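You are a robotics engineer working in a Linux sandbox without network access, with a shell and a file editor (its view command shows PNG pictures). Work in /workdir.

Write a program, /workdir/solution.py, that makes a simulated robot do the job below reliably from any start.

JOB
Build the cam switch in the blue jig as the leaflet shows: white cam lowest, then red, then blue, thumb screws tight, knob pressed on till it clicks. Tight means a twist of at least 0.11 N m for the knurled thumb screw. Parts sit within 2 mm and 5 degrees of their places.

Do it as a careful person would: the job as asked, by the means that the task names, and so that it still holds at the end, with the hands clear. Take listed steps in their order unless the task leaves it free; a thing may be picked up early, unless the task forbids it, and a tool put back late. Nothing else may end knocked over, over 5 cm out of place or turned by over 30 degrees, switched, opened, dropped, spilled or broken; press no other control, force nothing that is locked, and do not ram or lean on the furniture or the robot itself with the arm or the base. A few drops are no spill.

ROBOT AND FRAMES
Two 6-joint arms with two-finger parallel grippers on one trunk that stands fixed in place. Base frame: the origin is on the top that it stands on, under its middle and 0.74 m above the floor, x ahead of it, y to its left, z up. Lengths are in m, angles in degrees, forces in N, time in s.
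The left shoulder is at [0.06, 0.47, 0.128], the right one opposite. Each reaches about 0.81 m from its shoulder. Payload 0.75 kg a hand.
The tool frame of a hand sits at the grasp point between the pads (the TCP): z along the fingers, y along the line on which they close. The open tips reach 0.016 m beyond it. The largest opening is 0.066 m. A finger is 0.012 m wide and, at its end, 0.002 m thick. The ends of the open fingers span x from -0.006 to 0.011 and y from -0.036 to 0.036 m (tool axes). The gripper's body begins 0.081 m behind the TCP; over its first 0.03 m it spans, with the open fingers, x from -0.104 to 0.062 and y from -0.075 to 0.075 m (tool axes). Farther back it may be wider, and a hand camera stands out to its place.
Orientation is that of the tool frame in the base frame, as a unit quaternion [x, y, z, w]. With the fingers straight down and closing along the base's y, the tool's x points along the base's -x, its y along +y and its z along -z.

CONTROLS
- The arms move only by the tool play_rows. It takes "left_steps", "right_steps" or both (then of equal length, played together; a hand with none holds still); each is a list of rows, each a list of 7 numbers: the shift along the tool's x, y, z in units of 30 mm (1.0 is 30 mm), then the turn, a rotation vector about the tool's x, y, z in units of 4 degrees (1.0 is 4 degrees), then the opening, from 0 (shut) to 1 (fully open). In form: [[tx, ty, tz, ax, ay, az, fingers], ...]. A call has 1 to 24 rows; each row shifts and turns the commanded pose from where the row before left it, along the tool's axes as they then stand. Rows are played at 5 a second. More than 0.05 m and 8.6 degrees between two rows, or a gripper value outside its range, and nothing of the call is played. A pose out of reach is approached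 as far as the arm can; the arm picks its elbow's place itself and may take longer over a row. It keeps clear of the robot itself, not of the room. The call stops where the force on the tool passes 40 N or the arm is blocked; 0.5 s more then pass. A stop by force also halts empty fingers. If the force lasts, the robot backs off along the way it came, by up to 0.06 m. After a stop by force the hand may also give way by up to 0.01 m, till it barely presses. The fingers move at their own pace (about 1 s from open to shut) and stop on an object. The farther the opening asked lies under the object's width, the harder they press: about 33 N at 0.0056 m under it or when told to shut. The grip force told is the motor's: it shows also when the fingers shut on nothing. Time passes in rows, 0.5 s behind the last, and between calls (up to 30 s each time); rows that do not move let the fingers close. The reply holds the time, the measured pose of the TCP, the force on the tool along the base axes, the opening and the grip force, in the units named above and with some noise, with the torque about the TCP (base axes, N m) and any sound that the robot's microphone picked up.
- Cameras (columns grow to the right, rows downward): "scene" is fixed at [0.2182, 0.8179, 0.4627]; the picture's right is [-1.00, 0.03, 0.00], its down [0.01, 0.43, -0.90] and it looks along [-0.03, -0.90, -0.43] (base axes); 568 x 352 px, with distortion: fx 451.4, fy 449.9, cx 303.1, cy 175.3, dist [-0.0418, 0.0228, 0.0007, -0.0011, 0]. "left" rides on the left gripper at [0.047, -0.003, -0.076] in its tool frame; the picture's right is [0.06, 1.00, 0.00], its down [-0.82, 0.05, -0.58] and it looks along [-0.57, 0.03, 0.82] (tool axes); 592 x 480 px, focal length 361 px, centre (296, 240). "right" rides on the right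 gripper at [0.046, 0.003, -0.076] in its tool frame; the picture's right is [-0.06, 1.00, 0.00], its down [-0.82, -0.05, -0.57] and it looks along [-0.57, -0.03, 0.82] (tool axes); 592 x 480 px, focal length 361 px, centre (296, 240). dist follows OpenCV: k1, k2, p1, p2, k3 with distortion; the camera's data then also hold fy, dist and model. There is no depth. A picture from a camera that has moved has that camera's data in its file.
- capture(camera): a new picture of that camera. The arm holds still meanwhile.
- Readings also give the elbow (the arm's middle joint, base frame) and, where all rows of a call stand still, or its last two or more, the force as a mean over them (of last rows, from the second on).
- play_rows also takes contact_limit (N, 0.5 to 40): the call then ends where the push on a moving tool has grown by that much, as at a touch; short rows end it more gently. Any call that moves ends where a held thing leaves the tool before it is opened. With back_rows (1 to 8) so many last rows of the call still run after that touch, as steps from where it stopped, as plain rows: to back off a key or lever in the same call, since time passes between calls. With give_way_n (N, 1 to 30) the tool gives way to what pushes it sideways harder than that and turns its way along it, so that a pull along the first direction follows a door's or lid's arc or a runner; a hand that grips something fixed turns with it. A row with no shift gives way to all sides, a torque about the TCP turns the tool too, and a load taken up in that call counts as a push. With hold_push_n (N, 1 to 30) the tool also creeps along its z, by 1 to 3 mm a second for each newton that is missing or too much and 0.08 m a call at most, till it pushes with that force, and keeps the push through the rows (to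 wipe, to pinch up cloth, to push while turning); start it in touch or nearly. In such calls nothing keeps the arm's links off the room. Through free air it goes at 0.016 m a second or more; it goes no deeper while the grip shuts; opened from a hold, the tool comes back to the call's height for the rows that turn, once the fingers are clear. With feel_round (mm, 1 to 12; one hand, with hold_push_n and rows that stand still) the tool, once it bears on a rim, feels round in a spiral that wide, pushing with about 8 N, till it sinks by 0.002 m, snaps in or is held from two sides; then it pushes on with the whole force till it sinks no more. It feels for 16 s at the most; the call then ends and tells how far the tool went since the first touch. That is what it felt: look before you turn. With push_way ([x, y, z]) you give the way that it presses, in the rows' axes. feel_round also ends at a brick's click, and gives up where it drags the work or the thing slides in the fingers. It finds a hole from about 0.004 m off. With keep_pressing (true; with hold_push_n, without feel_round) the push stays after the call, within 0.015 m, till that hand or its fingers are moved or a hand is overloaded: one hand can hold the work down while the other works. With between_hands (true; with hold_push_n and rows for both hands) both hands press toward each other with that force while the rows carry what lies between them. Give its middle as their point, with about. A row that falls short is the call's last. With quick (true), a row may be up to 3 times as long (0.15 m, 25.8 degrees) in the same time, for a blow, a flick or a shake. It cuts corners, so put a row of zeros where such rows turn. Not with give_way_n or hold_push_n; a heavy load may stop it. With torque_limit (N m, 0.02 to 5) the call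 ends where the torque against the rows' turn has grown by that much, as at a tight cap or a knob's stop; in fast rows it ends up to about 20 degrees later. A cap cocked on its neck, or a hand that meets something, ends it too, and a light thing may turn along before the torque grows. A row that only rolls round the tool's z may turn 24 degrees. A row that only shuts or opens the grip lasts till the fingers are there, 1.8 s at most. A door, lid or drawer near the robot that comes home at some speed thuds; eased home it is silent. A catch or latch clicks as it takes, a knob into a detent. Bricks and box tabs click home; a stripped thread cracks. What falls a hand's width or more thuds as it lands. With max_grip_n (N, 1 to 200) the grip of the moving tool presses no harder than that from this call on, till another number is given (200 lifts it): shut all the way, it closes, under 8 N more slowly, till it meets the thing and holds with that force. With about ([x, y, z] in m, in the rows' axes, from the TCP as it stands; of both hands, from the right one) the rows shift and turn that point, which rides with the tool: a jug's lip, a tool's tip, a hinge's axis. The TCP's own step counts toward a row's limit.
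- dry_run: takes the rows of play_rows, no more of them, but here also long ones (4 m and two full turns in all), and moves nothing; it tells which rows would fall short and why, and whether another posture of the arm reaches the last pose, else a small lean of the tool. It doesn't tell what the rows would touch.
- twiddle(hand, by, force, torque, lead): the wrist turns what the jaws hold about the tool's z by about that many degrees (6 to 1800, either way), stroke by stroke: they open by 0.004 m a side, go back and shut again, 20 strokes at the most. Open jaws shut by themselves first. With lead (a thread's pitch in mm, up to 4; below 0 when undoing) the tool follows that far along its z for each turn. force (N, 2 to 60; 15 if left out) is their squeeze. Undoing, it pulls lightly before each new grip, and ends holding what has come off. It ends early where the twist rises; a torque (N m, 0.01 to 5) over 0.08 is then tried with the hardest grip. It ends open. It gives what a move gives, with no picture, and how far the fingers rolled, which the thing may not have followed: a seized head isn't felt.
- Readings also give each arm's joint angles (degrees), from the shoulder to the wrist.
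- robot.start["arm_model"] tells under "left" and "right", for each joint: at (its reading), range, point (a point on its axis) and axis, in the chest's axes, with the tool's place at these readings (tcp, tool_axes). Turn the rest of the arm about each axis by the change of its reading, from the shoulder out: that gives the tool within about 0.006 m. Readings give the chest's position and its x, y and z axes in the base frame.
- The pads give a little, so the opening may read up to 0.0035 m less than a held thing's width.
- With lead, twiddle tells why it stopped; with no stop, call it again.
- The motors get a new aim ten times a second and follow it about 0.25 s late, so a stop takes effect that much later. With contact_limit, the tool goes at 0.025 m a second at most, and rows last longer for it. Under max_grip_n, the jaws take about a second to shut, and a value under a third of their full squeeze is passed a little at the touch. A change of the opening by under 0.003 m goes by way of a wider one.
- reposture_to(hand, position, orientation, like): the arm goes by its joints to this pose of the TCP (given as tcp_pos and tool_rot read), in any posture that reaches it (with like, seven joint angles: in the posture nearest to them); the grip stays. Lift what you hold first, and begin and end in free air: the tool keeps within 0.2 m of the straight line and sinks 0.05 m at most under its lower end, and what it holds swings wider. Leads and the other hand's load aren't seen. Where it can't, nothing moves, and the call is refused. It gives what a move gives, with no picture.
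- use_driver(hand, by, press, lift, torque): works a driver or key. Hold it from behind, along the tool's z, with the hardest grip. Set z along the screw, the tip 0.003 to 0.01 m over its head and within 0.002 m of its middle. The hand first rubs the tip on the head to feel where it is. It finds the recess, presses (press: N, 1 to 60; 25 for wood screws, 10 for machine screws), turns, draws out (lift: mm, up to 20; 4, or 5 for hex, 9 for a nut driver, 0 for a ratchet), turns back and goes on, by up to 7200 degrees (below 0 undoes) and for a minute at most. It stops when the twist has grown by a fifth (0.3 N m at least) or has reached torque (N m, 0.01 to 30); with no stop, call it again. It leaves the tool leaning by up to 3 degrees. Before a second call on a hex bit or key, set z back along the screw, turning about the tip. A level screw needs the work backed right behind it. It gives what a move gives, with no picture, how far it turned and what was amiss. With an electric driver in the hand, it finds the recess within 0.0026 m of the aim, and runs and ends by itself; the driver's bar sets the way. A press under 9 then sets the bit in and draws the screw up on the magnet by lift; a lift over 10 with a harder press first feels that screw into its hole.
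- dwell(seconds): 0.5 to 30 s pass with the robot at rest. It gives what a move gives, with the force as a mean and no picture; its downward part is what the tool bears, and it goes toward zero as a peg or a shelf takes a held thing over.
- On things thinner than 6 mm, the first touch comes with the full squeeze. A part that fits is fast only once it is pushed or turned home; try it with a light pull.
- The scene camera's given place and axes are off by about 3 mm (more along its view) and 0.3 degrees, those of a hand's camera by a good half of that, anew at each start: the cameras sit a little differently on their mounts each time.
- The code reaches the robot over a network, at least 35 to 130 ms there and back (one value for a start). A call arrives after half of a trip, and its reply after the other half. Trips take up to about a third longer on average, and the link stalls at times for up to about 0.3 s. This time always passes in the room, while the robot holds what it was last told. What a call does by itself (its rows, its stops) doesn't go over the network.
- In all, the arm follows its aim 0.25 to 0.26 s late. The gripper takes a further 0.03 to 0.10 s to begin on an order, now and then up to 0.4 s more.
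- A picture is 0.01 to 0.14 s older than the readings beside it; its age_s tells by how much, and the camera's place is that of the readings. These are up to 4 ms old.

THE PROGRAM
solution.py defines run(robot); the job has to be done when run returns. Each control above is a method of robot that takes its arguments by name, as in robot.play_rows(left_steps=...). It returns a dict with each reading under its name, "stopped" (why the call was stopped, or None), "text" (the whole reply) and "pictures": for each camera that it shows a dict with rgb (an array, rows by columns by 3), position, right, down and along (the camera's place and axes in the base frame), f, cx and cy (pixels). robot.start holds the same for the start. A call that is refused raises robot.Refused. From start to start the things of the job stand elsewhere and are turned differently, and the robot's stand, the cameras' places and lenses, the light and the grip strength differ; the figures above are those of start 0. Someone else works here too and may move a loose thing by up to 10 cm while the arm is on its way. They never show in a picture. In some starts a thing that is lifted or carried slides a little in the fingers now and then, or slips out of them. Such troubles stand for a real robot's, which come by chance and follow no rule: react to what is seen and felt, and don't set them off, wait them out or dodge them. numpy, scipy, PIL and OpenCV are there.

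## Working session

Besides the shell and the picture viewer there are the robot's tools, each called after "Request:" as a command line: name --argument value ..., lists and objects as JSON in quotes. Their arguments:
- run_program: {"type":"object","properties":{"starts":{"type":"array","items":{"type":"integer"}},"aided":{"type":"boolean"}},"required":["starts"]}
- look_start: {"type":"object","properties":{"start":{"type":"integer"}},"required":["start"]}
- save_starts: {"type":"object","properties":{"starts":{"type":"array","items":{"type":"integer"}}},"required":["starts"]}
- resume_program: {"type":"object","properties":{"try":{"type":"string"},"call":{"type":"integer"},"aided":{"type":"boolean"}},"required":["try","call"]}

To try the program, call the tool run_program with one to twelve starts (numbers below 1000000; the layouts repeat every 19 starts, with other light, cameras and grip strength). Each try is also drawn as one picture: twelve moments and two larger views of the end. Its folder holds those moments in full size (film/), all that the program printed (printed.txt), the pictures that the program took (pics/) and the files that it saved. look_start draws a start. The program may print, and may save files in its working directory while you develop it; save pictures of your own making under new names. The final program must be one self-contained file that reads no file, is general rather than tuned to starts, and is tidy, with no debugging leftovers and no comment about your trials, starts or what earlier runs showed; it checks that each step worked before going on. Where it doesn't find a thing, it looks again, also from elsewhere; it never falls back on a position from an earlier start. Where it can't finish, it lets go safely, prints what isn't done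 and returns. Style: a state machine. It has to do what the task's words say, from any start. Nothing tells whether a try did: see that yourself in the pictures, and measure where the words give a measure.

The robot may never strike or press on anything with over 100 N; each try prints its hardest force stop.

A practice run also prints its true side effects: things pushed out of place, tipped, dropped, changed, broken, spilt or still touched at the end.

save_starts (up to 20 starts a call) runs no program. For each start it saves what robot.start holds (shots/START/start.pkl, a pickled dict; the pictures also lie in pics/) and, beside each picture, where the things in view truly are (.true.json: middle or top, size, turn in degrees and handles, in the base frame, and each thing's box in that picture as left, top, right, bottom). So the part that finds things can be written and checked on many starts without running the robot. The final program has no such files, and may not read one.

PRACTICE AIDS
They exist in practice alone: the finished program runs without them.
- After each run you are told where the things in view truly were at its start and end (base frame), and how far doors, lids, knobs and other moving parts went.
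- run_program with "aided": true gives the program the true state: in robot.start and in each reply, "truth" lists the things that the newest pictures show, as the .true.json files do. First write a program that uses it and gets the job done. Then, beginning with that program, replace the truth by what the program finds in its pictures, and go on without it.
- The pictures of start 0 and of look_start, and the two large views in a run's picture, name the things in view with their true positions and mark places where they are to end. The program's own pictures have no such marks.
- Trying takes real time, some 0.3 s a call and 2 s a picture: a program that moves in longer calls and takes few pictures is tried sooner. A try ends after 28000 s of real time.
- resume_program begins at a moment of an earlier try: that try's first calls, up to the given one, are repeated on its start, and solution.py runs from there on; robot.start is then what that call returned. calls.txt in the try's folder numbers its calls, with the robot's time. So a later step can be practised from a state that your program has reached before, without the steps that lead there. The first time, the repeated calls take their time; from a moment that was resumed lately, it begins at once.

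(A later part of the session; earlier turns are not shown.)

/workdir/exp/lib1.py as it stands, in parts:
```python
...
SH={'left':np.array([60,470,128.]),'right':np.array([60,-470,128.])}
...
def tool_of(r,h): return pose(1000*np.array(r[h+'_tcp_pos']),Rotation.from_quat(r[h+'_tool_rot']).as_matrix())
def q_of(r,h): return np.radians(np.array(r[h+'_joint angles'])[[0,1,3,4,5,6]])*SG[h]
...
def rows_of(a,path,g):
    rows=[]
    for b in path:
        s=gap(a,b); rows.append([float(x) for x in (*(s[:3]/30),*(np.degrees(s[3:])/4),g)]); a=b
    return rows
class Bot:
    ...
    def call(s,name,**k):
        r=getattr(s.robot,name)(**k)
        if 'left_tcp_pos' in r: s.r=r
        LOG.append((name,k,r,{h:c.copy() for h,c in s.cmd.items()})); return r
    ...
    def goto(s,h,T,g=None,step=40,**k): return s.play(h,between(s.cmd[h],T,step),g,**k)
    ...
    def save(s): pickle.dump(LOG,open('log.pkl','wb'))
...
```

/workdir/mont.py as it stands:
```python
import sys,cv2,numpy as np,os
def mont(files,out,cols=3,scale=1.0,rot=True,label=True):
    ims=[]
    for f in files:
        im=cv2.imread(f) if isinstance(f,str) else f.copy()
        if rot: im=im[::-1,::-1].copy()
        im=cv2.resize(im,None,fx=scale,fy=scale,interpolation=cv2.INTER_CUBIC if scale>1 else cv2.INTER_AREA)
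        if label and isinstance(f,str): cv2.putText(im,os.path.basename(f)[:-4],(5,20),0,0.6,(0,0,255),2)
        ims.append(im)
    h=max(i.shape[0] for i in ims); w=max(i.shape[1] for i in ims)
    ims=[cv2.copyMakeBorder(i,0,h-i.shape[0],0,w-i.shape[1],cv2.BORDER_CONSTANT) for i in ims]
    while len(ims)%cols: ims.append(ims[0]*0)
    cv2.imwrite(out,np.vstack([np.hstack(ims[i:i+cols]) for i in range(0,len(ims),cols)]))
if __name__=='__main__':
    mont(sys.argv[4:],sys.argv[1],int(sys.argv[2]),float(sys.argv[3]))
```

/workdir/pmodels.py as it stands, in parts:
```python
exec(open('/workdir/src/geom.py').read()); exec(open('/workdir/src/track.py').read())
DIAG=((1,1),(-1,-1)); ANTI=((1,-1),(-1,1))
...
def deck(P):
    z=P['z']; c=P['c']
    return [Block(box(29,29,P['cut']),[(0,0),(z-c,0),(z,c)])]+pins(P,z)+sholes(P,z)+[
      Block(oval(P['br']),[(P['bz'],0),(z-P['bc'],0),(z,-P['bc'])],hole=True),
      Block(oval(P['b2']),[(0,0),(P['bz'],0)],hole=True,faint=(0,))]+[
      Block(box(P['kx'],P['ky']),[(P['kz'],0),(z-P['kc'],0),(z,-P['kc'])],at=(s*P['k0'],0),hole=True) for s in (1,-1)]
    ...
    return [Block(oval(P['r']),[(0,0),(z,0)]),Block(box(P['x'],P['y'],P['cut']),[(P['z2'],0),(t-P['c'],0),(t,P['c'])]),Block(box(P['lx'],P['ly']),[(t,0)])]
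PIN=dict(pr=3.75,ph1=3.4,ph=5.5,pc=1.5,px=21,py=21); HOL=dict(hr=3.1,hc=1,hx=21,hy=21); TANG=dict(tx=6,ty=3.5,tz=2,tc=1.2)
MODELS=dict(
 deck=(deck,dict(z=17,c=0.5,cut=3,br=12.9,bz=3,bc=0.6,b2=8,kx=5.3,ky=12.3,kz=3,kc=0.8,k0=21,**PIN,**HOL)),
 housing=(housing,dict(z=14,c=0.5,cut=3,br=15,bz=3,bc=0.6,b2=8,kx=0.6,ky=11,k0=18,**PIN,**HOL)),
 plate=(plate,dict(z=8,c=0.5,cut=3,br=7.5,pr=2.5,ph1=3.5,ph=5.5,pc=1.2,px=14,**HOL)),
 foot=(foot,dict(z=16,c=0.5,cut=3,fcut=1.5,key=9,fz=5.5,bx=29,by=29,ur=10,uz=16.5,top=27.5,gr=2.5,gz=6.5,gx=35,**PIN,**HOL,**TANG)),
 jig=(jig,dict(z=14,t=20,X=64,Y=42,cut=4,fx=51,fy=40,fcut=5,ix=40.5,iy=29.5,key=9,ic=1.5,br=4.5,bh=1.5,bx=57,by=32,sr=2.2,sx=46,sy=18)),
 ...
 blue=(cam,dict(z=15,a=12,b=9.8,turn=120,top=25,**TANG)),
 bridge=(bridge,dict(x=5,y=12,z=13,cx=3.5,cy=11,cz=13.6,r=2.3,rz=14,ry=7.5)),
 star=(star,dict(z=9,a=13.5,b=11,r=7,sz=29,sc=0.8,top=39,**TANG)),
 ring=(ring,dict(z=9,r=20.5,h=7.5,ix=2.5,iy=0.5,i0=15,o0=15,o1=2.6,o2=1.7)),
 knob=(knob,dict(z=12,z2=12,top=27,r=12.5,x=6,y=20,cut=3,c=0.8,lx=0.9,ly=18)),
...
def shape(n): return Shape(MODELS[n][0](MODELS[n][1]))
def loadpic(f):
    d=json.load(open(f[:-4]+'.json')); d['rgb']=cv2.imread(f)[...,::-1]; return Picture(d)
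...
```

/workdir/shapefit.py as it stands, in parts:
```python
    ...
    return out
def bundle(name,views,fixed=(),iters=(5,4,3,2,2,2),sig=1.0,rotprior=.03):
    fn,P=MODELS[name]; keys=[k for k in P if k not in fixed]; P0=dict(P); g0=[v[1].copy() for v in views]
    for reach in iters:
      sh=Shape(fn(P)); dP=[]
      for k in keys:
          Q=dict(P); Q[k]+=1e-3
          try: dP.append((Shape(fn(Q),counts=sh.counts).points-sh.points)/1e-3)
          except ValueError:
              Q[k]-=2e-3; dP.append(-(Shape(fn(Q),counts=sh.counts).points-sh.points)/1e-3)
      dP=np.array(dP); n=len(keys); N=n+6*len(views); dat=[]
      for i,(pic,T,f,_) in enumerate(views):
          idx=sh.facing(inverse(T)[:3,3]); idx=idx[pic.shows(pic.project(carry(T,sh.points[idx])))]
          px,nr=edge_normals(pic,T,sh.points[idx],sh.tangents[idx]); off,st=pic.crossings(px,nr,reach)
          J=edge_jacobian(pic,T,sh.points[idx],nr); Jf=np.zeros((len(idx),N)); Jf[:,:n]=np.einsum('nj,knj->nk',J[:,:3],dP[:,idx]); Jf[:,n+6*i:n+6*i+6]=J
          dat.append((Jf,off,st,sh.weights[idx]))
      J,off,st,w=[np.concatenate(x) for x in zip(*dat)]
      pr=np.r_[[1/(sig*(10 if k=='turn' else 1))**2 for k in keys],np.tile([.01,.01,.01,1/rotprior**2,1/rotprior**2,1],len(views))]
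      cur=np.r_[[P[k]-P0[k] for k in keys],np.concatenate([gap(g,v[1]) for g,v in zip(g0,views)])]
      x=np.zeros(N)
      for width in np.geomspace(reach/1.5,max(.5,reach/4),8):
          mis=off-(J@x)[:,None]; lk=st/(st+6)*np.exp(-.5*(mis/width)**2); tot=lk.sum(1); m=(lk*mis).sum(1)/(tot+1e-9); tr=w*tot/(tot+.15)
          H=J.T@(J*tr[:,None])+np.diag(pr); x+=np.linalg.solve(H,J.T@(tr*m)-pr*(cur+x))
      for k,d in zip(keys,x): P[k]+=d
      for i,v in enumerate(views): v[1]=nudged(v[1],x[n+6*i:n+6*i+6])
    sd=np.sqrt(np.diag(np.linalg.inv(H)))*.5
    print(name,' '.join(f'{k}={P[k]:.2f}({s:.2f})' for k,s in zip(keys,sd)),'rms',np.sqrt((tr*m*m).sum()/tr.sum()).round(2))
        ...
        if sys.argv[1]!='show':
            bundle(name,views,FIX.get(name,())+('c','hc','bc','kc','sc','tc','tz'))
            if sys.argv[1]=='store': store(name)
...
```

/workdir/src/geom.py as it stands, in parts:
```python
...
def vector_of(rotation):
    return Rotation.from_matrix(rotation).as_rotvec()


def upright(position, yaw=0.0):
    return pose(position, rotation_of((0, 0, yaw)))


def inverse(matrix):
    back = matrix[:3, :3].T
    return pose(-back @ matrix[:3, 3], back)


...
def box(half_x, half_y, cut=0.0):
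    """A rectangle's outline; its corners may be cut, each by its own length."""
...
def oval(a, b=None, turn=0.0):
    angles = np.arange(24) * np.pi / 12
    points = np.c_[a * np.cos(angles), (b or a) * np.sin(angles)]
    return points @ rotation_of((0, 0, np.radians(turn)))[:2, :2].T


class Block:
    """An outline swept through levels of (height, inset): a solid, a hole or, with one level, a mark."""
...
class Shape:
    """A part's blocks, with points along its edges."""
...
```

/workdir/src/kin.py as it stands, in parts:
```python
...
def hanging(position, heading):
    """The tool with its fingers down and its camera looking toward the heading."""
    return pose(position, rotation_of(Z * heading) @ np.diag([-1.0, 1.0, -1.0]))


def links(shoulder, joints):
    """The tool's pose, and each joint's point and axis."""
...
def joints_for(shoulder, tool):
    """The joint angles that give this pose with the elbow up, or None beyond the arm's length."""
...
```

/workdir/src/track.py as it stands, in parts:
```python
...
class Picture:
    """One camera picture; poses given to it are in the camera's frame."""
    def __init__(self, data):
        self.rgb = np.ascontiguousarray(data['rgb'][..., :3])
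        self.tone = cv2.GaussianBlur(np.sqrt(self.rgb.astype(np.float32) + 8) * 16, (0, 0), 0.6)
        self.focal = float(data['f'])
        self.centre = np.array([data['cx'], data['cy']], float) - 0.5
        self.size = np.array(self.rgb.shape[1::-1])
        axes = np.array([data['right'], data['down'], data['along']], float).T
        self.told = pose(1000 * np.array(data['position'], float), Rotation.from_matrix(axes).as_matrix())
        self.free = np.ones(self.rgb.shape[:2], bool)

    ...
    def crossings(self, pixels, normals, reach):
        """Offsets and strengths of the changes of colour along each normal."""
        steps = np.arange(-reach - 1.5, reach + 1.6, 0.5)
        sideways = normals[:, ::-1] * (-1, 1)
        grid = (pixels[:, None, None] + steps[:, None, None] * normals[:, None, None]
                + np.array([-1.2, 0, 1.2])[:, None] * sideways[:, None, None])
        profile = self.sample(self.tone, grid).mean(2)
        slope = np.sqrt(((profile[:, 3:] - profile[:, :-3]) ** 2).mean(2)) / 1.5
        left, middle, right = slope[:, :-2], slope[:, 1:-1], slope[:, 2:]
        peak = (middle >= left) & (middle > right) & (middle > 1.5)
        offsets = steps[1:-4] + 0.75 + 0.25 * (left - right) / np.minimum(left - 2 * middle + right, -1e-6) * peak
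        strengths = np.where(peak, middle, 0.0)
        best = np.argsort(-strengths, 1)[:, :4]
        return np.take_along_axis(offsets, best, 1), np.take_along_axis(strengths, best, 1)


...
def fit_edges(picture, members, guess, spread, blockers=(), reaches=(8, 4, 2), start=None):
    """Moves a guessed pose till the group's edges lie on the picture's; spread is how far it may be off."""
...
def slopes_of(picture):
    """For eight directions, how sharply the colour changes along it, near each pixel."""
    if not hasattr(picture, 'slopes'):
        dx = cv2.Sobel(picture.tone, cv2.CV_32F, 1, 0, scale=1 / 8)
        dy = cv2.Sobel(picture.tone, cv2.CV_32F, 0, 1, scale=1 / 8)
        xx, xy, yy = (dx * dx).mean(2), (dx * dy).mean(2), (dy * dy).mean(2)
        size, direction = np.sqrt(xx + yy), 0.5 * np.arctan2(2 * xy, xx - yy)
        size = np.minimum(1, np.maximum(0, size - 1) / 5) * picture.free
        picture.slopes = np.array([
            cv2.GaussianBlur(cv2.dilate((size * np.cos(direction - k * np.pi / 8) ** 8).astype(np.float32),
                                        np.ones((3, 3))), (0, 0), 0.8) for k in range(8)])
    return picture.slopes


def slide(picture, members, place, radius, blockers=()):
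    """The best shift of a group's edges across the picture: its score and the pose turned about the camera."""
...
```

View /workdir/v/b.png

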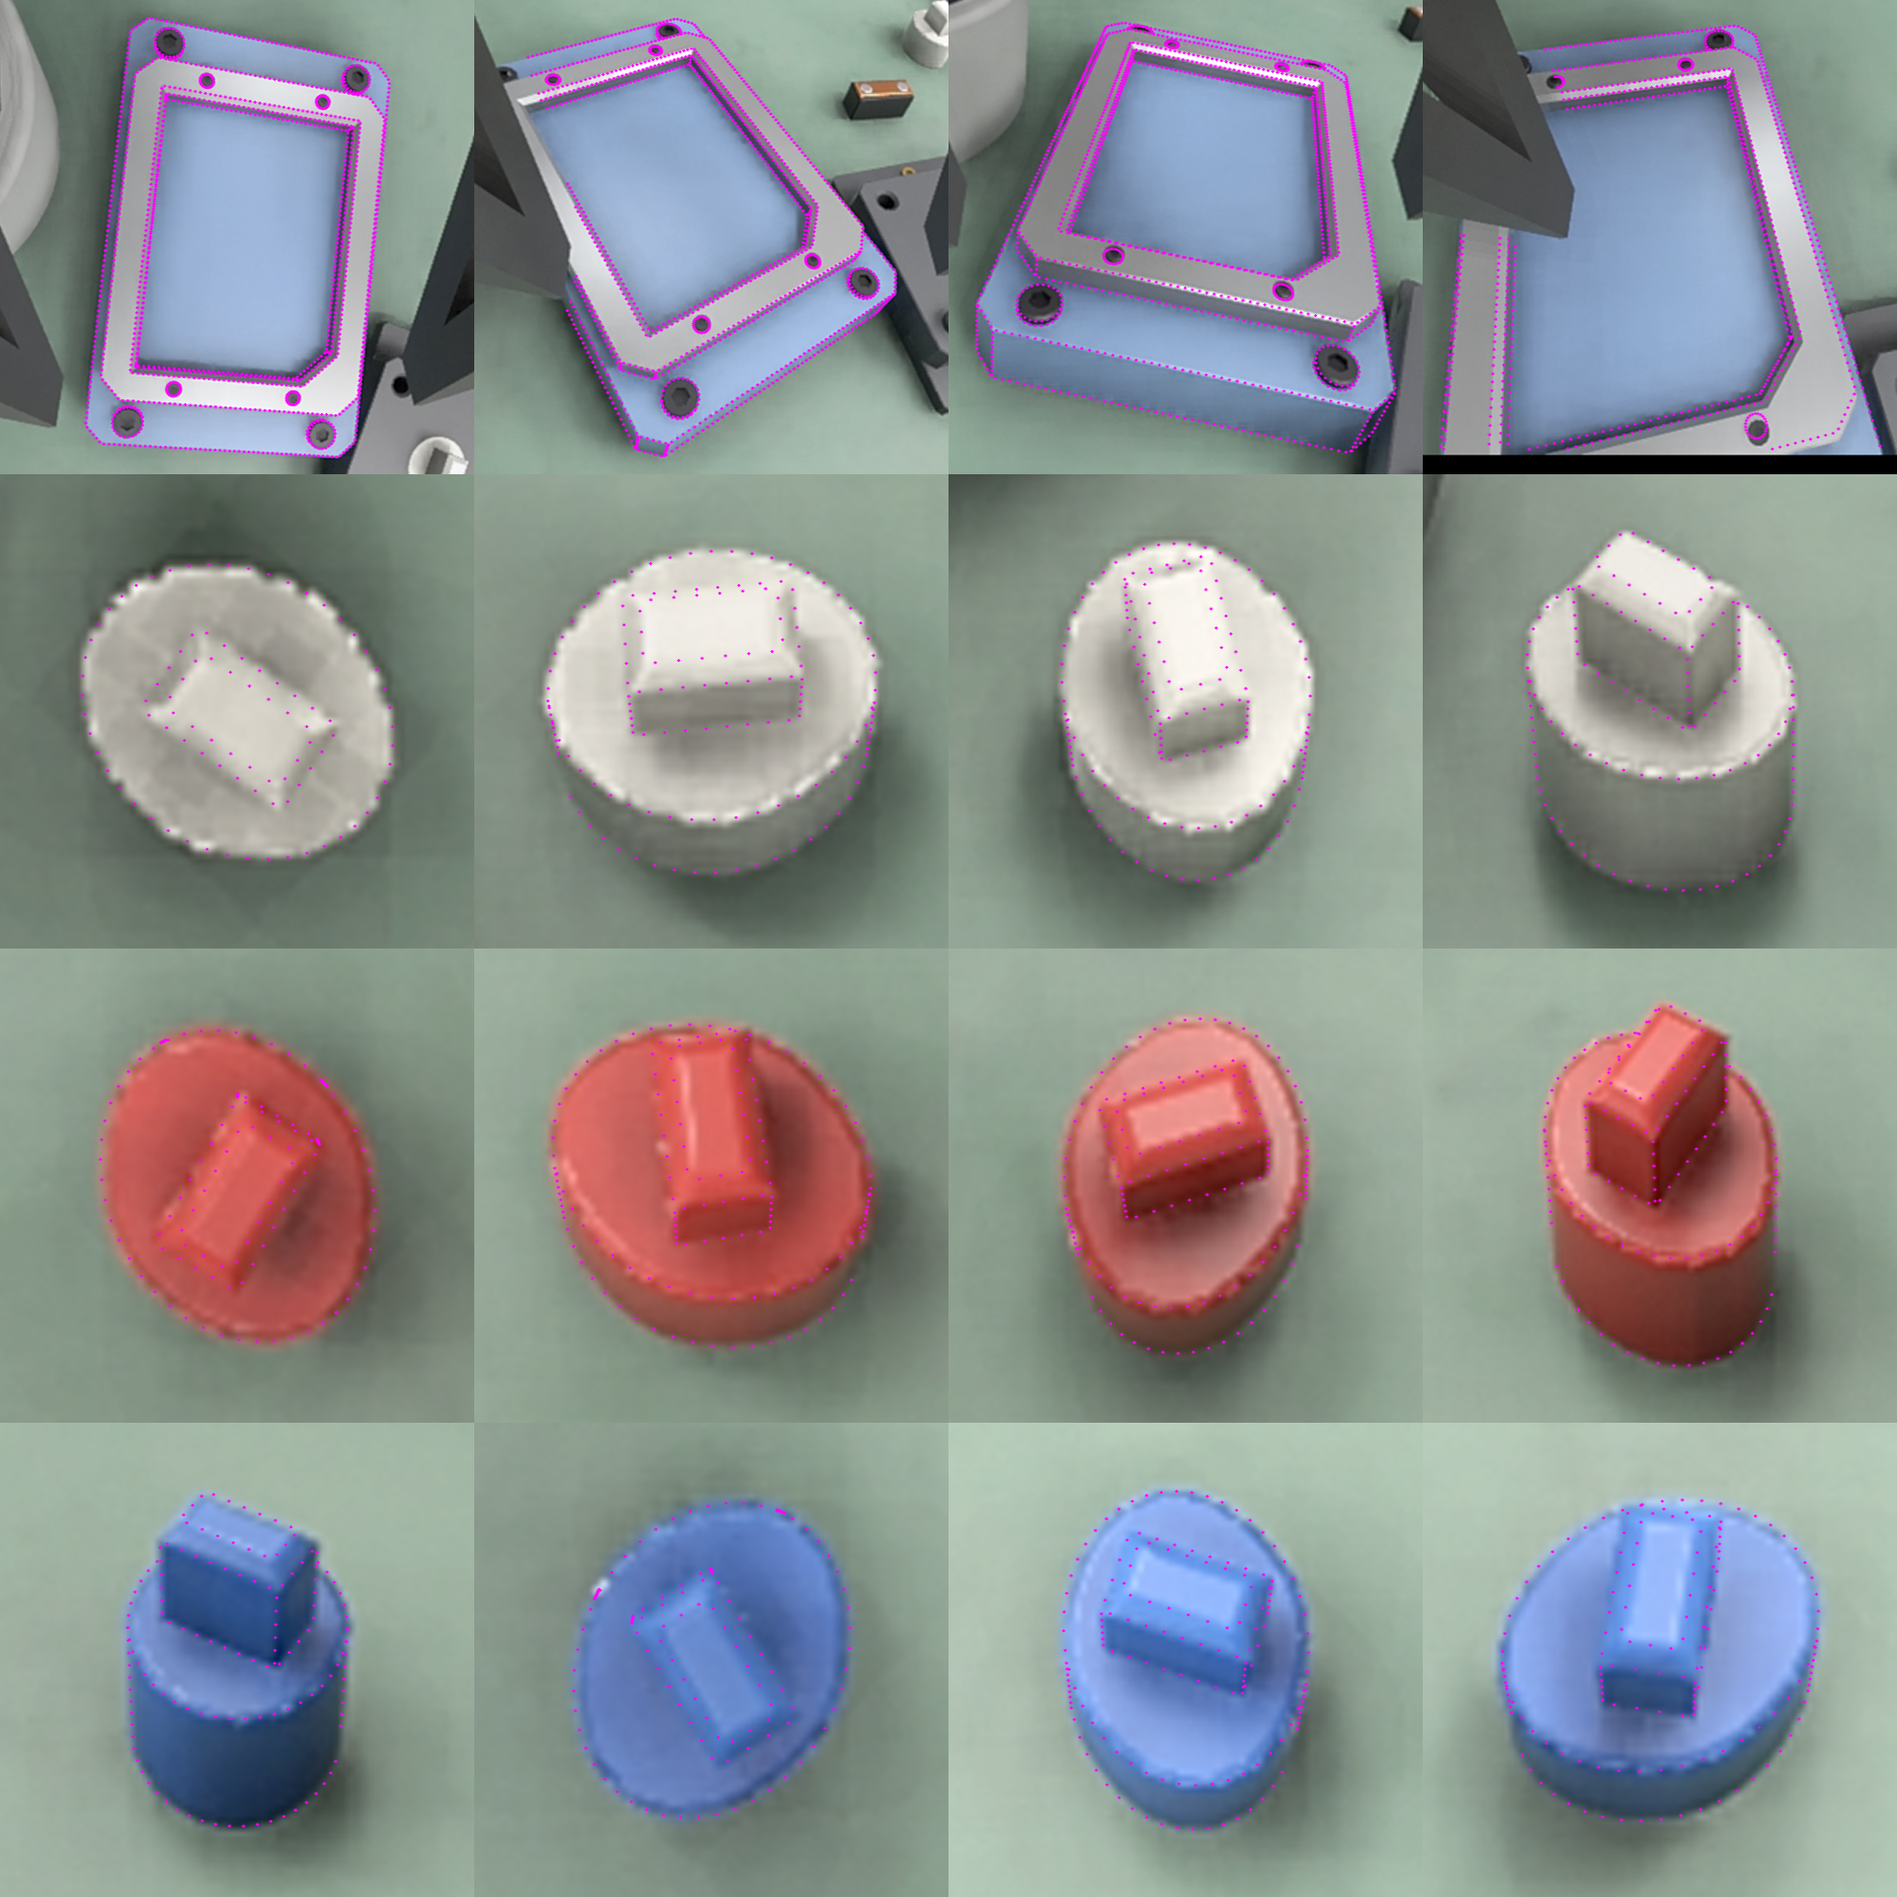

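View /workdir/v/a.png

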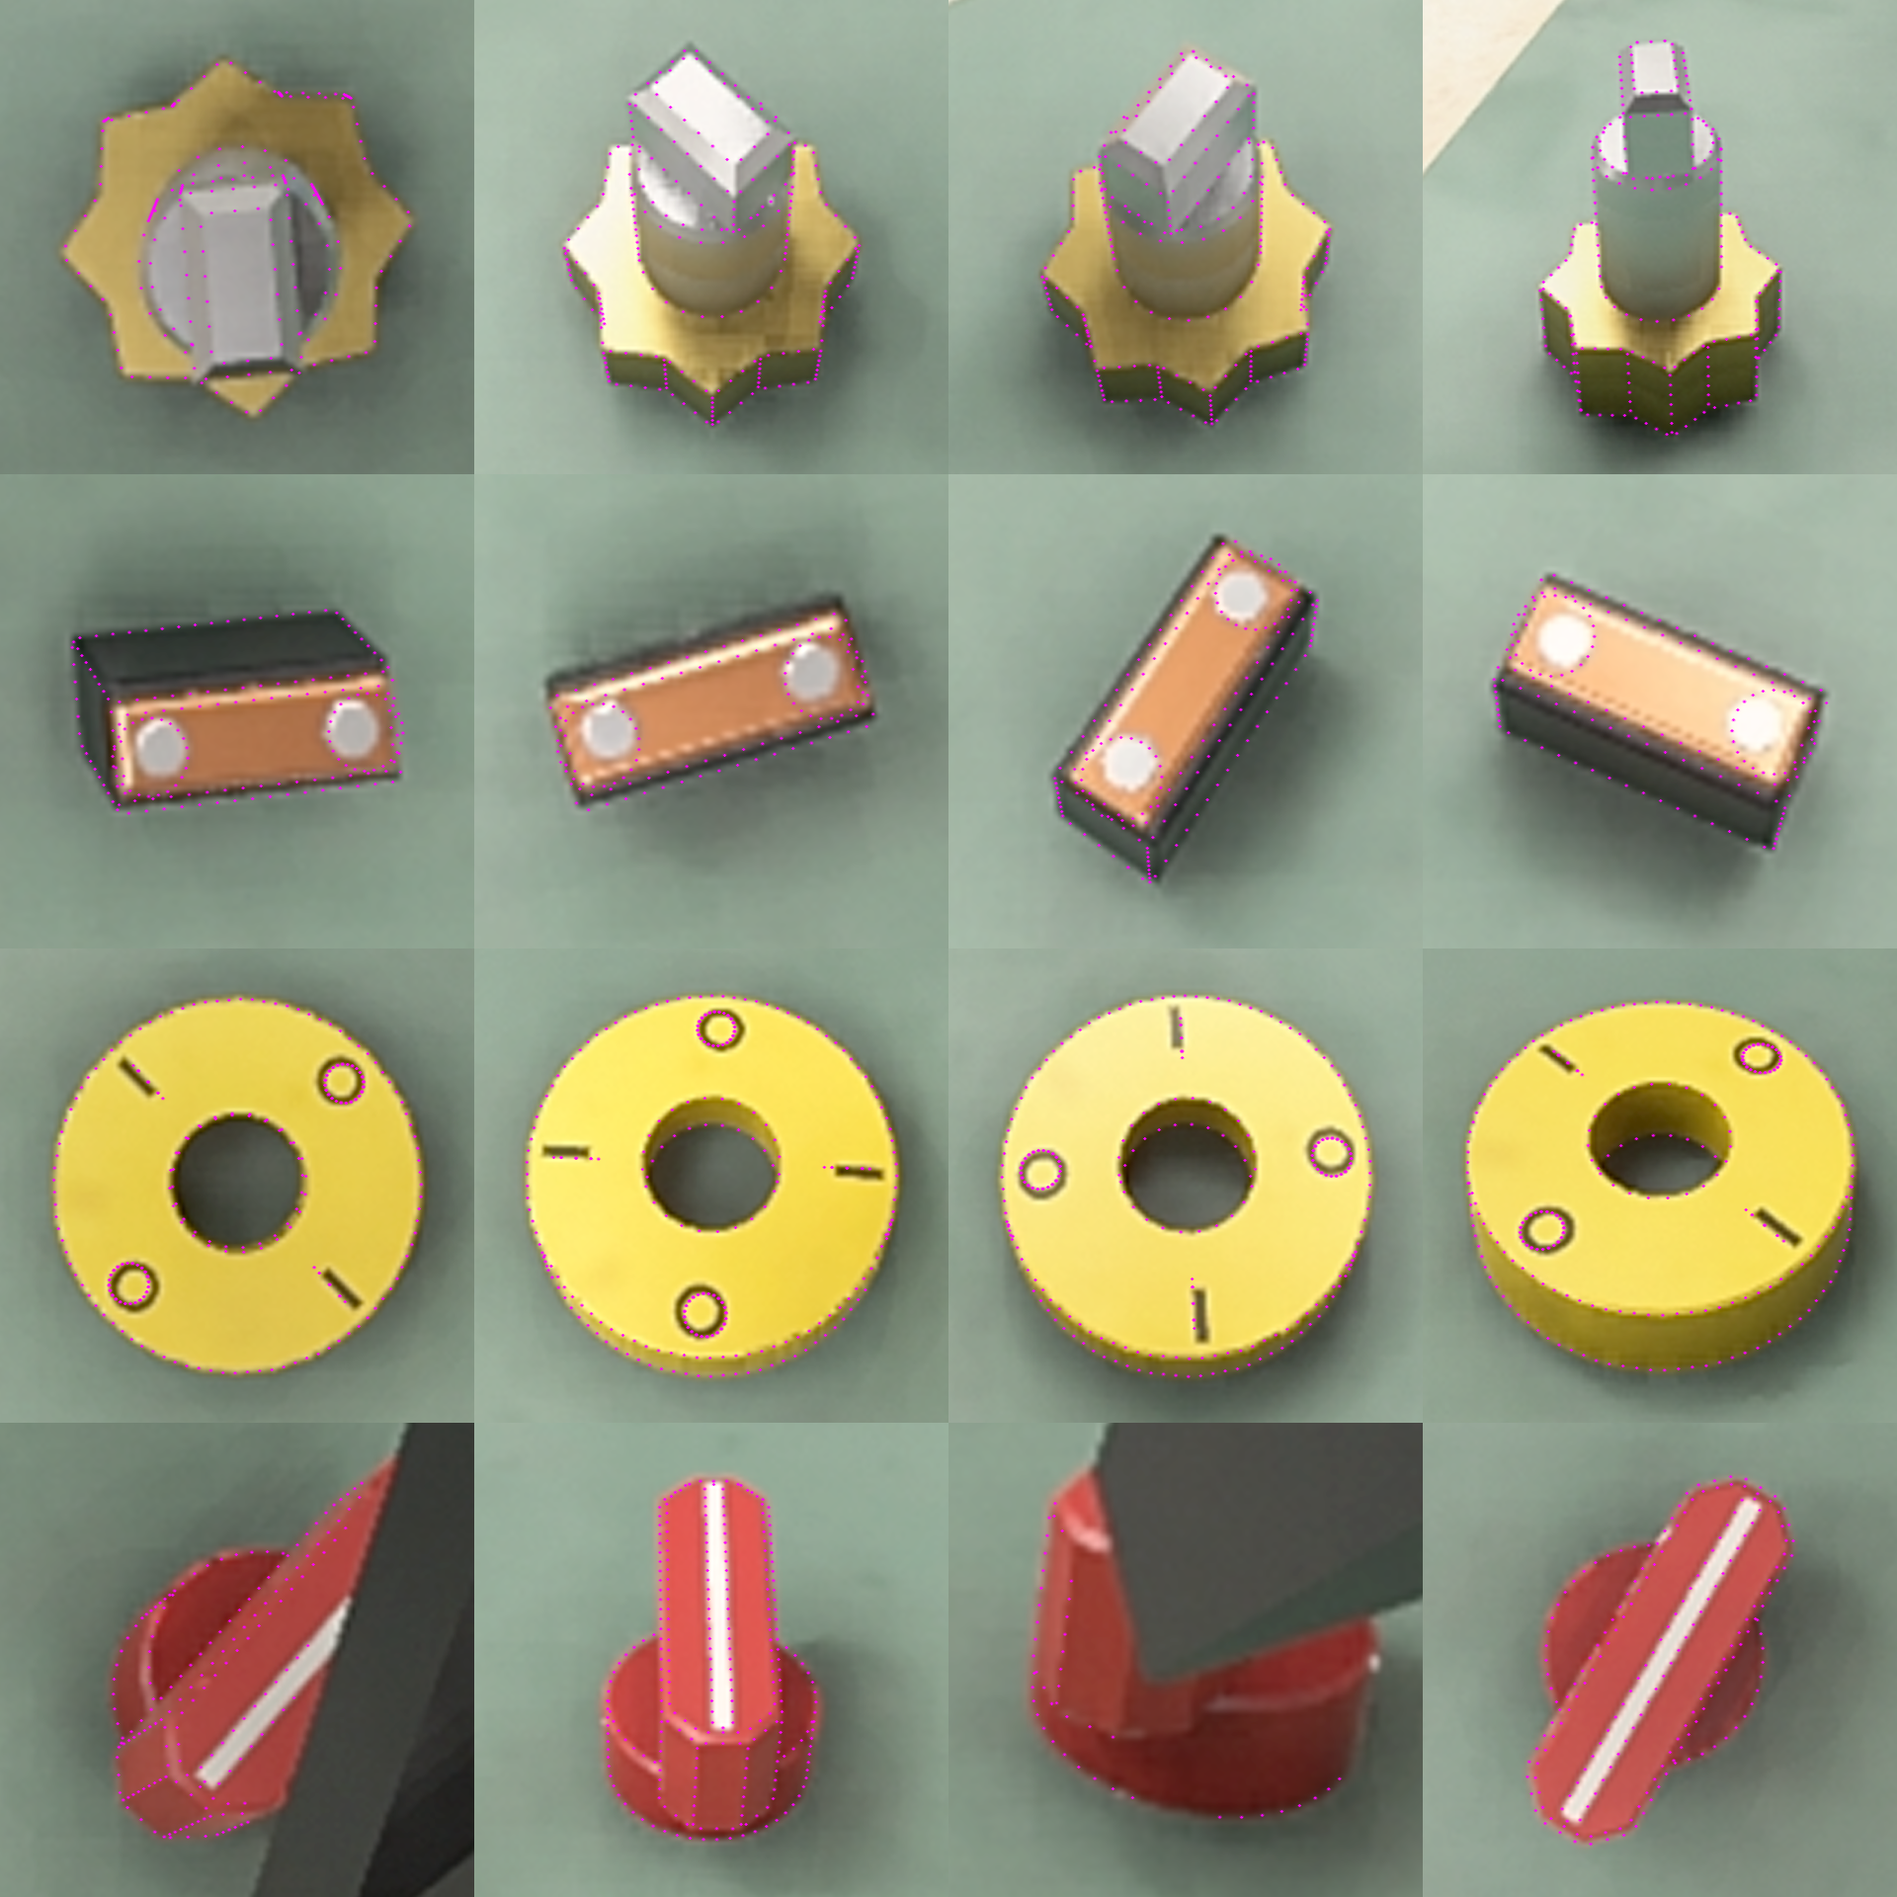

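```bash
cd /workdir; python3 - <<'EOF'
s=open('src/track.py').read()
s=s.replace("self.tone = cv2.GaussianBlur(np.sqrt(self.rgb.astype(np.float32) + 8) * 16, (0, 0), 0.6)","self.tone = cv2.GaussianBlur(self.rgb.astype(np.float32), (0, 0), 0.5)")
s=s.replace("""        peak = (middle >= left) & (middle > right) & (middle > 1.5)
""","""        gain = 8 / np.sqrt(profile[:, 2:-3].mean(2) + 8)
        peak = (middle >= left) & (middle > right) & (middle * gain > 1.5)
""").replace("strengths = np.where(peak, middle, 0.0)","strengths = np.where(peak, middle * gain, 0.0)")
s=s.replace("        size = np.minimum(1, np.maximum(0, size - 1) / 5) * picture.free","        size = np.clip((size * 8 / np.sqrt(picture.tone.mean(2) + 8) - 1) / 5, 0, 1) * picture.free")
open('src/track.py','w').write(s)
s=open('pmodels.py').read()
s=s.replace("[(0,0),(z-c,0),(z,c)]","[(0,P['cb']),(P['cb'],0),(z-c,0),(z,c)],faint=(0,)").replace("c=0.5,cut=3","c=0.5,cb=0.6,cut=3")
s=s.replace("deck=(deck,dict(z=17","deck=(deck,dict(z=18").replace("plate=(plate,dict(z=8","plate=(plate,dict(z=9").replace("foot=(foot,dict(z=16","foot=(foot,dict(z=18").replace("fz=5.5,bx=29,by=29,ur=10,uz=16.5,top=27.5,gr=2.5,gz=6.5","fz=6,bx=29,by=29,ur=10,uz=18.1,top=28,gr=2.5,gz=7.5").replace("ph1=3.4,ph=5.5","ph1=3,ph=5")
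s=s.replace("cx=3.5,cy=11,cz=13.6,r=2.3,rz=14,ry=7.5","cx=3.5,cy=11,cz=13.6,r=2.2,rz=14,ry=8").replace("ix=2.5,iy=0.5,i0=15,o0=15,o1=2.6,o2=1.7","ix=2.5,iy=0.6,i0=16,o0=16,o1=2.7,o2=1.8")
open('pmodels.py','w').write(s)
s=open('shapefit.py').read()
s=s.replace("('c','hc','bc','kc','sc','tc','tz')","('c','cb','hc','bc','kc','sc','tc','tz','iy','o1','o2') if name!='jig' else ('ix',)")
s=s.replace("iters=(5,4,3,2,2,2)","iters=(3,2,2,2)")
open('shapefit.py','w').write(s)
EOF
python3 shapefit.py fit deck housing foot plate bridge ring star white knob| grep -v "^\["
```

```text
deck z=17.61(0.11) cut=3.18(0.03) br=12.89(0.01) bz=2.52(0.12) b2=7.82(0.03) kx=5.30(0.01) ky=12.27(0.01) kz=2.85(0.12) k0=20.91(0.01) pr=3.78(0.02) ph1=2.82(0.06) ph=4.83(0.08) pc=1.60(0.03) px=20.92(0.02) py=20.86(0.02) hr=3.18(0.01) hx=20.91(0.02) hy=20.88(0.02) rms 0.37
housing z=14.10(0.06) cut=2.97(0.03) br=14.96(0.01) bz=3.00(0.08) b2=7.87(0.03) kx=0.00(0.01) ky=11.00(0.48) k0=17.59(0.02) pr=3.76(0.02) ph1=2.93(0.06) ph=5.00(0.07) pc=1.56(0.03) px=20.94(0.02) py=20.95(0.02) hr=3.17(0.01) hx=20.97(0.02) hy=20.97(0.02) rms 0.33
foot z=16.74(0.07) cut=3.13(0.03) fcut=1.43(0.06) key=9.10(0.05) fz=5.52(0.07) bx=28.99(0.02) by=29.14(0.02) ur=10.11(0.02) uz=16.78(0.08) top=27.23(0.09) gr=2.74(0.03) gz=6.88(0.11) gx=34.58(0.04) pr=3.76(0.02) ph1=2.85(0.07) ph=4.99(0.07) pc=1.55(0.03) px=21.00(0.02) py=20.98(0.02) hr=2.97(0.02) hx=20.99(0.03) hy=21.02(0.02) tx=5.98(0.03) ty=3.53(0.02) rms 0.34
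plate z=8.62(0.05) cut=3.09(0.03) br=7.49(0.02) pr=2.61(0.02) ph1=3.29(0.06) ph=4.73(0.09) pc=1.28(0.04) px=13.96(0.02) hr=3.19(0.01) hx=20.94(0.02) hy=20.93(0.02) rms 0.38
bridge x=4.97(0.02) z=12.42(0.11) cx=3.66(0.02) cy=11.69(0.04) cz=13.18(0.12) r=2.09(0.02) rz=13.53(0.13) ry=8.15(0.04) rms 0.35
ring z=8.24(0.07) h=7.70(0.02) ix=2.67(0.06) i0=16.27(0.06) o0=15.99(0.03) rms 0.28
star z=10.17(0.07) a=13.78(0.07) b=11.24(0.06) r=6.92(0.04) sz=29.27(0.07) tx=5.82(0.04) ty=3.41(0.02) rms 0.31
white z=13.77(0.08) a=12.16(0.12) b=9.98(0.10) turn=0.18(0.69) tx=6.06(0.06) ty=3.45(0.04) rms 0.35
knob z=9.69(0.09) z2=11.77(0.10) r=12.51(0.03) x=6.22(0.02) cut=3.62(0.03) lx=1.01(0.02) ly=18.59(0.08) rms 0.35
```

```bash
cd /workdir; cat > src/parts.py <<'EOF'

# ---------------------------------------------------------------- the parts (mm; z from the underside)

SIDES = (1, -1)
CORNERS = [(a, b) for a in SIDES for b in SIDES]


def slab(top, bottom=0.0):
    """A square layer of the switch with its two screw holes."""
    body = Block(box(29, 29, 3.1), [(bottom, 0.6), (bottom + 0.6, 0), (top - 0.5, 0), (top, 0.5)], faint=(0,))
    return [body] + [Block(oval(3.15), [(bottom, 0), (top - 1, 0), (top, -1)], (21 * s, 21 * s), hole=True, faint=(0,))
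                     for s in SIDES]


def pins(top):
    return [Block(oval(3.75), [(top, 0), (top + 2.9, 0), (top + 5, 1.55)], (21 * s, -21 * s)) for s in SIDES]


def well(radius, top):
    return [Block(oval(radius), [(3, 0), (top - 0.6, 0), (top, -0.6)], hole=True),
            Block(oval(7.85), [(0, 0), (3, 0)], hole=True, faint=(0,))]


def tang(top):
    return Block(box(6, 3.5), [(top - 10.2, 0), (top - 2, 0), (top, 1.2)])


def mark(outline, height, at=(0, 0)):
    return Block(outline, [(height, 0)], at)


def cam(turn):
    return [Block(oval(12.1, 9.9, turn), [(0, 0), (14, 0)]), tang(25)]


def star_outline():
    angles = np.arange(16) * np.pi / 8
    return np.c_[np.cos(angles), np.sin(angles)] * np.tile([13.75, 11.25], 8)[:, None]


SHAPES = {name: Shape(blocks) for name, blocks in {
    'jig': [Block(box(64.1, 42.05, 5), [(0, 0.6), (0.6, 0), (16, 0)], faint=(0,)),
            Block(box(50, 39, 6), [(16, 0), (22, 0)]),
            Block(box(40.45, 29.45, (0, 0, 9.3, 0)), [(16, 0), (20.5, 0), (22, -1.5)], hole=True)]
    + [Block(oval(4.4), [(16, 0), (17.5, 0)], (57.1 * a, 30.1 * b)) for a, b in CORNERS]
    + [mark(oval(2.05), 22, (45.7 * a, 18.1 * b)) for a, b in CORNERS],
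    'foot': [Block(box(40, 29, (1.5, 1.5, 9.1, 1.5)), [(0, 1), (1.2, 0), (6.7, 0)], faint=(0,)),
             Block(box(29, 29, 3.1), [(6.7, 0), (17.5, 0), (18, 0.5)]), mark(oval(10.1), 18), tang(28.3)]
    + slab(18, 6.7)[1:] + pins(18) + [mark(oval(2.75), 8, (34.6 * s, 0)) for s in SIDES],
    'deck': slab(18) + pins(18) + well(12.95, 18)
    + [Block(box(5.3, 12.3), [(3.2, 0), (17.2, 0), (18, -0.8)], (21 * s, 0), hole=True) for s in SIDES],
    'housing': slab(14) + pins(14) + well(15, 14) + [mark(box(0.65, 11), 14, (17.7 * s, 0)) for s in SIDES],
    'plate': slab(9) + [Block(oval(7.5), [(0, 0), (9, 0)], hole=True)]
    + [Block(oval(2.6), [(9, 0), (12.3, 0), (13.8, 1.3)], (14 * s, 0)) for s in SIDES],
    'bridge': [Block(box(5, 12), [(0, 0.5), (0.5, 0), (12.9, 0)], faint=(0,)), mark(box(3.65, 11.5), 13.6)]
    + [mark(oval(2.1), 14, (0, 8.1 * s)) for s in SIDES],
    'white cam': cam(0),
    'red cam': cam(60),
    'blue cam': cam(120),
    'star wheel': [Block(star_outline(), [(0, 0), (10.1, 0)], core=Block(oval(11.25), [(0, 0), (10.1, 0)])),
                   Block(oval(6.95), [(10.1, 0), (28.4, 0), (29.2, 0.8)]), tang(39.2)],
    'dial ring': [Block(oval(20.5), [(0, 0.6), (0.6, 0), (8.8, 0)], faint=(0,)),
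                  Block(oval(7.7), [(0, 0), (8.8, 0)], hole=True)]
    + [mark(box(2.7, 0.6), 8.8, (16.25 * s, 0)) for s in SIDES]
    + [mark(oval(radius), 8.8, (0, 16 * s)) for s in SIDES for radius in (1.8, 2.7)],
    'knob': [Block(oval(12.4), [(0, 0), (11, 0)]), Block(box(6.2, 20, 3.6), [(11.8, 0), (26.2, 0), (27, 0.8)]),
             mark(box(1, 18.6), 27)],
}.items()}
EOF
cat > dev.py <<'EOF'
import json,os,glob,pickle,sys
for _f in ('geom','kin','track','parts'): exec(open(f'/workdir/src/{_f}.py').read())
exec(open('/workdir/exp/lib1.py').read())
_s=open('/workdir/pmodels.py').read(); exec(_s[_s.index('def loadpic'):])
from mont import mont
np.set_printoptions(linewidth=200,suppress=True,precision=2)
I=np.eye(4)
def fingermask(pic):
    m=np.zeros((480,592),np.uint8)
    for poly in ([(0,195),(180,138),(196,197),(100,480),(0,480)],[(592,165),(416,138),(403,190),(500,480),(592,480)]):
        cv2.fillPoly(m,[np.array(poly)],1)
    pic.free=m==0
def dq(s): return np.r_[s[:3],np.degrees(s[3:])]
EOF
python3 - <<'EOF'
from dev import *
L=pickle.load(open('runs/006_start0/log.pkl','rb'))
h='right'; J=upright((114,-14,0),np.radians(88)); last=None; ref=None; prev=None
for i,(n,k,r,c) in enumerate(L):
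    if n!='capture': last=r; continue
    if i<len(L)-52: continue
    pic=Picture(r['pictures'][h]); fingermask(pic)
    g=inverse(pic.told)@J
    s,g=slide(pic,[(SHAPES['jig'],I)],g,45)
    f=fit_edges(pic,[(SHAPES['jig'],I)],g,[10,10,10,.1,.1,.1],reaches=(10,6,4,2))
    Ttold=tool_of(last,h); mount=inverse(Ttold)@pic.told
    true=J@inverse(f.place)@inverse(mount)
    q=q_of(last,h); qt=joints_for(SH[h],true); qc=joints_for(SH[h],c[h])
    if ref is None: ref=qc
    print(round(f.score,2),'cmd %.2f'%np.degrees(qc-ref)[0],'true-told pos',true[:3,3]-Ttold[:3,3],'rot',np.degrees(vector_of(true[:3,:3]@Ttold[:3,:3].T)),'dq',np.degrees(qt-q))
print(np.sqrt(np.diag(np.linalg.inv(f.information)))*.35)
EOF
```

```text
0.81 cmd 0.00 true-told pos [5.5  3.38 0.32] rot [ 0.55 -1.37 -1.17] dq [-0.09  0.34 -0.57 -1.34 -0.42  1.66]
0.79 cmd 0.45 true-told pos [5.9  3.94 0.37] rot [ 0.45 -1.19 -1.09] dq [-0.15  0.43 -0.87 -1.21 -0.21  1.47]
0.73 cmd 0.90 true-told pos [ 5.72  4.13 -0.03] rot [ 0.39 -1.28 -1.2 ] dq [-0.13  0.56 -0.87 -1.25 -0.22  1.59]
0.75 cmd 0.45 true-told pos [5.75 4.12 0.23] rot [ 0.42 -1.21 -1.11] dq [-0.12  0.42 -0.77 -1.19 -0.3   1.43]
0.8 cmd 0.00 true-told pos [5.47 3.64 0.19] rot [ 0.52 -1.24 -1.09] dq [-0.11  0.29 -0.53 -1.33 -0.49  1.57]
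0.81 cmd -0.45 true-told pos [5.52 3.8  0.44] rot [ 0.47 -1.19 -1.14] dq [-0.17  0.39 -0.77 -1.08 -0.29  1.48]
0.82 cmd -0.90 true-told pos [5.29 3.53 0.55] rot [ 0.42 -1.52 -1.22] dq [ 0.06  0.34 -0.7  -1.51 -0.3   1.93]
0.81 cmd -1.35 true-told pos [5.   3.45 0.77] rot [ 0.3  -1.76 -1.31] dq [ 0.19  0.38 -0.7  -1.86 -0.17  2.3 ]
0.8 cmd -1.20 true-told pos [4.98 3.4  0.63] rot [ 0.29 -1.83 -1.32] dq [ 0.29  0.4  -0.74 -2.02 -0.22  2.38]
0.82 cmd -0.75 true-told pos [5.39 3.59 0.33] rot [ 0.36 -1.47 -1.21] dq [-0.02  0.47 -0.7  -1.47 -0.16  1.88]
0.8 cmd -0.30 true-told pos [5.56 3.67 0.43] rot [ 0.46 -1.28 -1.15] dq [-0.1   0.41 -0.69 -1.33 -0.29  1.69]
0.8 cmd 0.15 true-told pos [5.54 3.71 0.48] rot [ 0.45 -1.26 -1.12] dq [-0.14  0.37 -0.63 -1.36 -0.31  1.54]
0.8 cmd 0.30 true-told pos [5.65 3.78 0.2 ] rot [ 0.47 -1.23 -1.1 ] dq [-0.16  0.42 -0.8  -1.21 -0.21  1.47]
[0.01 0.01 0.02 0.   0.   0.  ]
```

```bash
cd /workdir; cat >> exp/lib1.py <<'EOF'
def q_fine(r,h):
    q=q_of(r,h); T=tool_of(r,h); P,pts,ax=links(SH[h],q)
    J=np.vstack([np.cross(ax,P[:3,3]-pts).T/0.06,ax.T/8e-4,np.eye(6)/7e-4])
    e=np.r_[(T[:3,3]-P[:3,3])/0.06,vector_of(T[:3,:3]@P[:3,:3].T)/8e-4,np.zeros(6)]
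    return q+np.linalg.lstsq(J,e,rcond=None)[0]
EOF
cat > exp/e5.py <<'EOF'
def run(robot):
    b=Bot(robot); rng=np.random.default_rng(1)
    base={'left':hanging((230,130,110),-1.2),'right':hanging((250,-130,150),1.2)}
    for h in base:
        U=base[h].copy(); U[2,3]=200; b.goto(h,U); b.goto(h,base[h])
    q0={h:joints_for(SH[h],base[h]) for h in base}; d={h:np.zeros(6) for h in base}
    for i in range(200):
        k={}; n=1 if i<100 else 3
        for h in base:
            amp=np.exp(rng.uniform(np.log(.15),np.log(2.5),6))*np.array([.6,.8,1,1,1,1.3])
            sg=np.where(rng.uniform(-3,3,6)>d[h],1,-1); new=d[h]+sg*amp
            path=[links(SH[h],q0[h]+np.radians(d[h]+(new-d[h])*(j+1)/n))[0] for j in range(n)]; d[h]=new
            if n==1 and np.linalg.norm(path[0][:3,3]-b.cmd[h][:3,3])>49: print('long')
            path.append(path[-1])
            k[h+'_steps']=rows_of(b.cmd[h],path,1.0); b.cmd[h]=path[-1]
        r=b.call('play_rows',**k)
        if r['stopped'] or any('reach' in x for x in r): print(i,r['text'][-300:]); break
    b.save()
EOF
cat src/geom.py src/kin.py src/track.py exp/lib1.py exp/e5.py > solution.py
```

```text
(no output)
```

Request:
run_program --starts '[10]'

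```text
start 10: the program ran to its end; ended at 258 s after 204 calls; force stops 0; side effects: none; picture: runs/007_start10/film.png
truly, at the start (base frame, m): switch foot middle [0.038, 0.14, 0.014], turned -113.0 degrees; contact deck middle [0.151, 0.158, 0.012], turned -120.0 degrees; white cam middle [0.071, -0.041, 0.013], turned -39.0 degrees; contact bridge middle [0.205, -0.075, 0.007], turned -114.0 degrees; contact bridge middle [0.154, -0.101, 0.007], turned -110.0 degrees; contact deck middle [0.135, 0.293, 0.012], turned -85.0 degrees; red cam middle [0.16, -0.162, 0.013], turned -143.0 degrees; contact bridge middle [0.119, -0.047, 0.007], turned -56.0 degrees; contact bridge middle [0.032, -0.086, 0.007], turned -85.0 degrees; contact deck middle [0.269, 0.119, 0.012], turned -70.0 degrees; blue cam middle [0.022, -0.187, 0.013], turned -53.0 degrees; contact bridge middle [0.078, -0.236, 0.007], turned -81.0 degrees; contact bridge middle [0.103, -0.152, 0.007], turned -66.0 degrees; detent housing middle [0.037, 0.28, 0.01], turned -102.0 degrees; star wheel middle [-0.014, -0.267, 0.02], turned -67.0 degrees; front plate middle [0.343, 0.31, 0.007], turned -90.0 degrees
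truly, at the end (base frame, m): switch foot middle [0.038, 0.14, 0.014], turned -113.0 degrees; contact deck middle [0.151, 0.158, 0.012], turned -120.0 degrees; white cam middle [0.071, -0.041, 0.013], turned -39.0 degrees; contact bridge middle [0.205, -0.075, 0.007], turned -114.0 degrees; contact bridge middle [0.154, -0.101, 0.007], turned -110.0 degrees; contact deck middle [0.135, 0.293, 0.012], turned -85.0 degrees; red cam middle [0.16, -0.162, 0.013], turned -143.0 degrees; contact bridge middle [0.119, -0.047, 0.007], turned -56.0 degrees; contact bridge middle [0.032, -0.086, 0.007], turned -85.0 degrees; contact deck middle [0.269, 0.119, 0.012], turned -70.0 degrees; blue cam middle [0.022, -0.187, 0.013], turned -53.0 degrees; contact bridge middle [0.078, -0.236, 0.007], turned -81.0 degrees; contact bridge middle [0.103, -0.152, 0.007], turned -66.0 degrees; detent housing middle [0.037, 0.28, 0.01], turned -102.0 degrees; star wheel middle [-0.014, -0.267, 0.02], turned -67.0 degrees; front plate middle [0.343, 0.31, 0.007], turned -90.0 degrees
```

```bash
cd /workdir; cat > plot.py <<'EOF'
import numpy as np,cv2
def panel(x,y,c=None,title='',w=320,h=240,xl=None,yl=None):
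    im=np.full((h,w,3),255,np.uint8); x=np.asarray(x,float); y=np.asarray(y,float)
    xl=xl or (x.min(),x.max()); yl=yl or (y.min()-1e-6,y.max()+1e-6)
    px=30+(x-xl[0])/(xl[1]-xl[0])*(w-40); py=h-20-(y-yl[0])/(yl[1]-yl[0])*(h-40)
    cols=[(200,0,0),(0,0,220),(0,150,0),(0,0,0)]
    for i in range(len(x)): cv2.circle(im,(int(px[i]),int(py[i])),2,cols[0 if c is None else int(c[i])%4],-1)
    for t,p in ((title,(60,12)),('%.2f'%yl[1],(0,22)),('%.2f'%yl[0],(0,h-18)),('%.2f'%xl[0],(25,h-4)),('%.2f'%xl[1],(w-45,h-4))): cv2.putText(im,t,p,0,.4,(0,0,0),1)
    cv2.rectangle(im,(30,20),(w-10,h-20),(180,180,180)); return im
EOF
python3 - <<'EOF'
from dev import *; from plot import panel
L=pickle.load(open(sorted(glob.glob('runs/*/log.pkl'))[-1],'rb'))[4:]
ims=[]
for h in ('left','right'):
    q=np.degrees([q_fine(l[2],h) for l in L]); qc=np.degrees([joints_for(SH[h],l[3][h]) for l in L])
    for j in range(6):
        ims.append(panel(qc[1:,j]-q[:-1,j],(q-qc)[1:,j],np.arange(len(L)-1)>=99,f'{h} {j}: err vs (cmd - prev q)'))
mont(ims,'v/a.png',6,rot=False)
EOF
```

```text
(no output)
```

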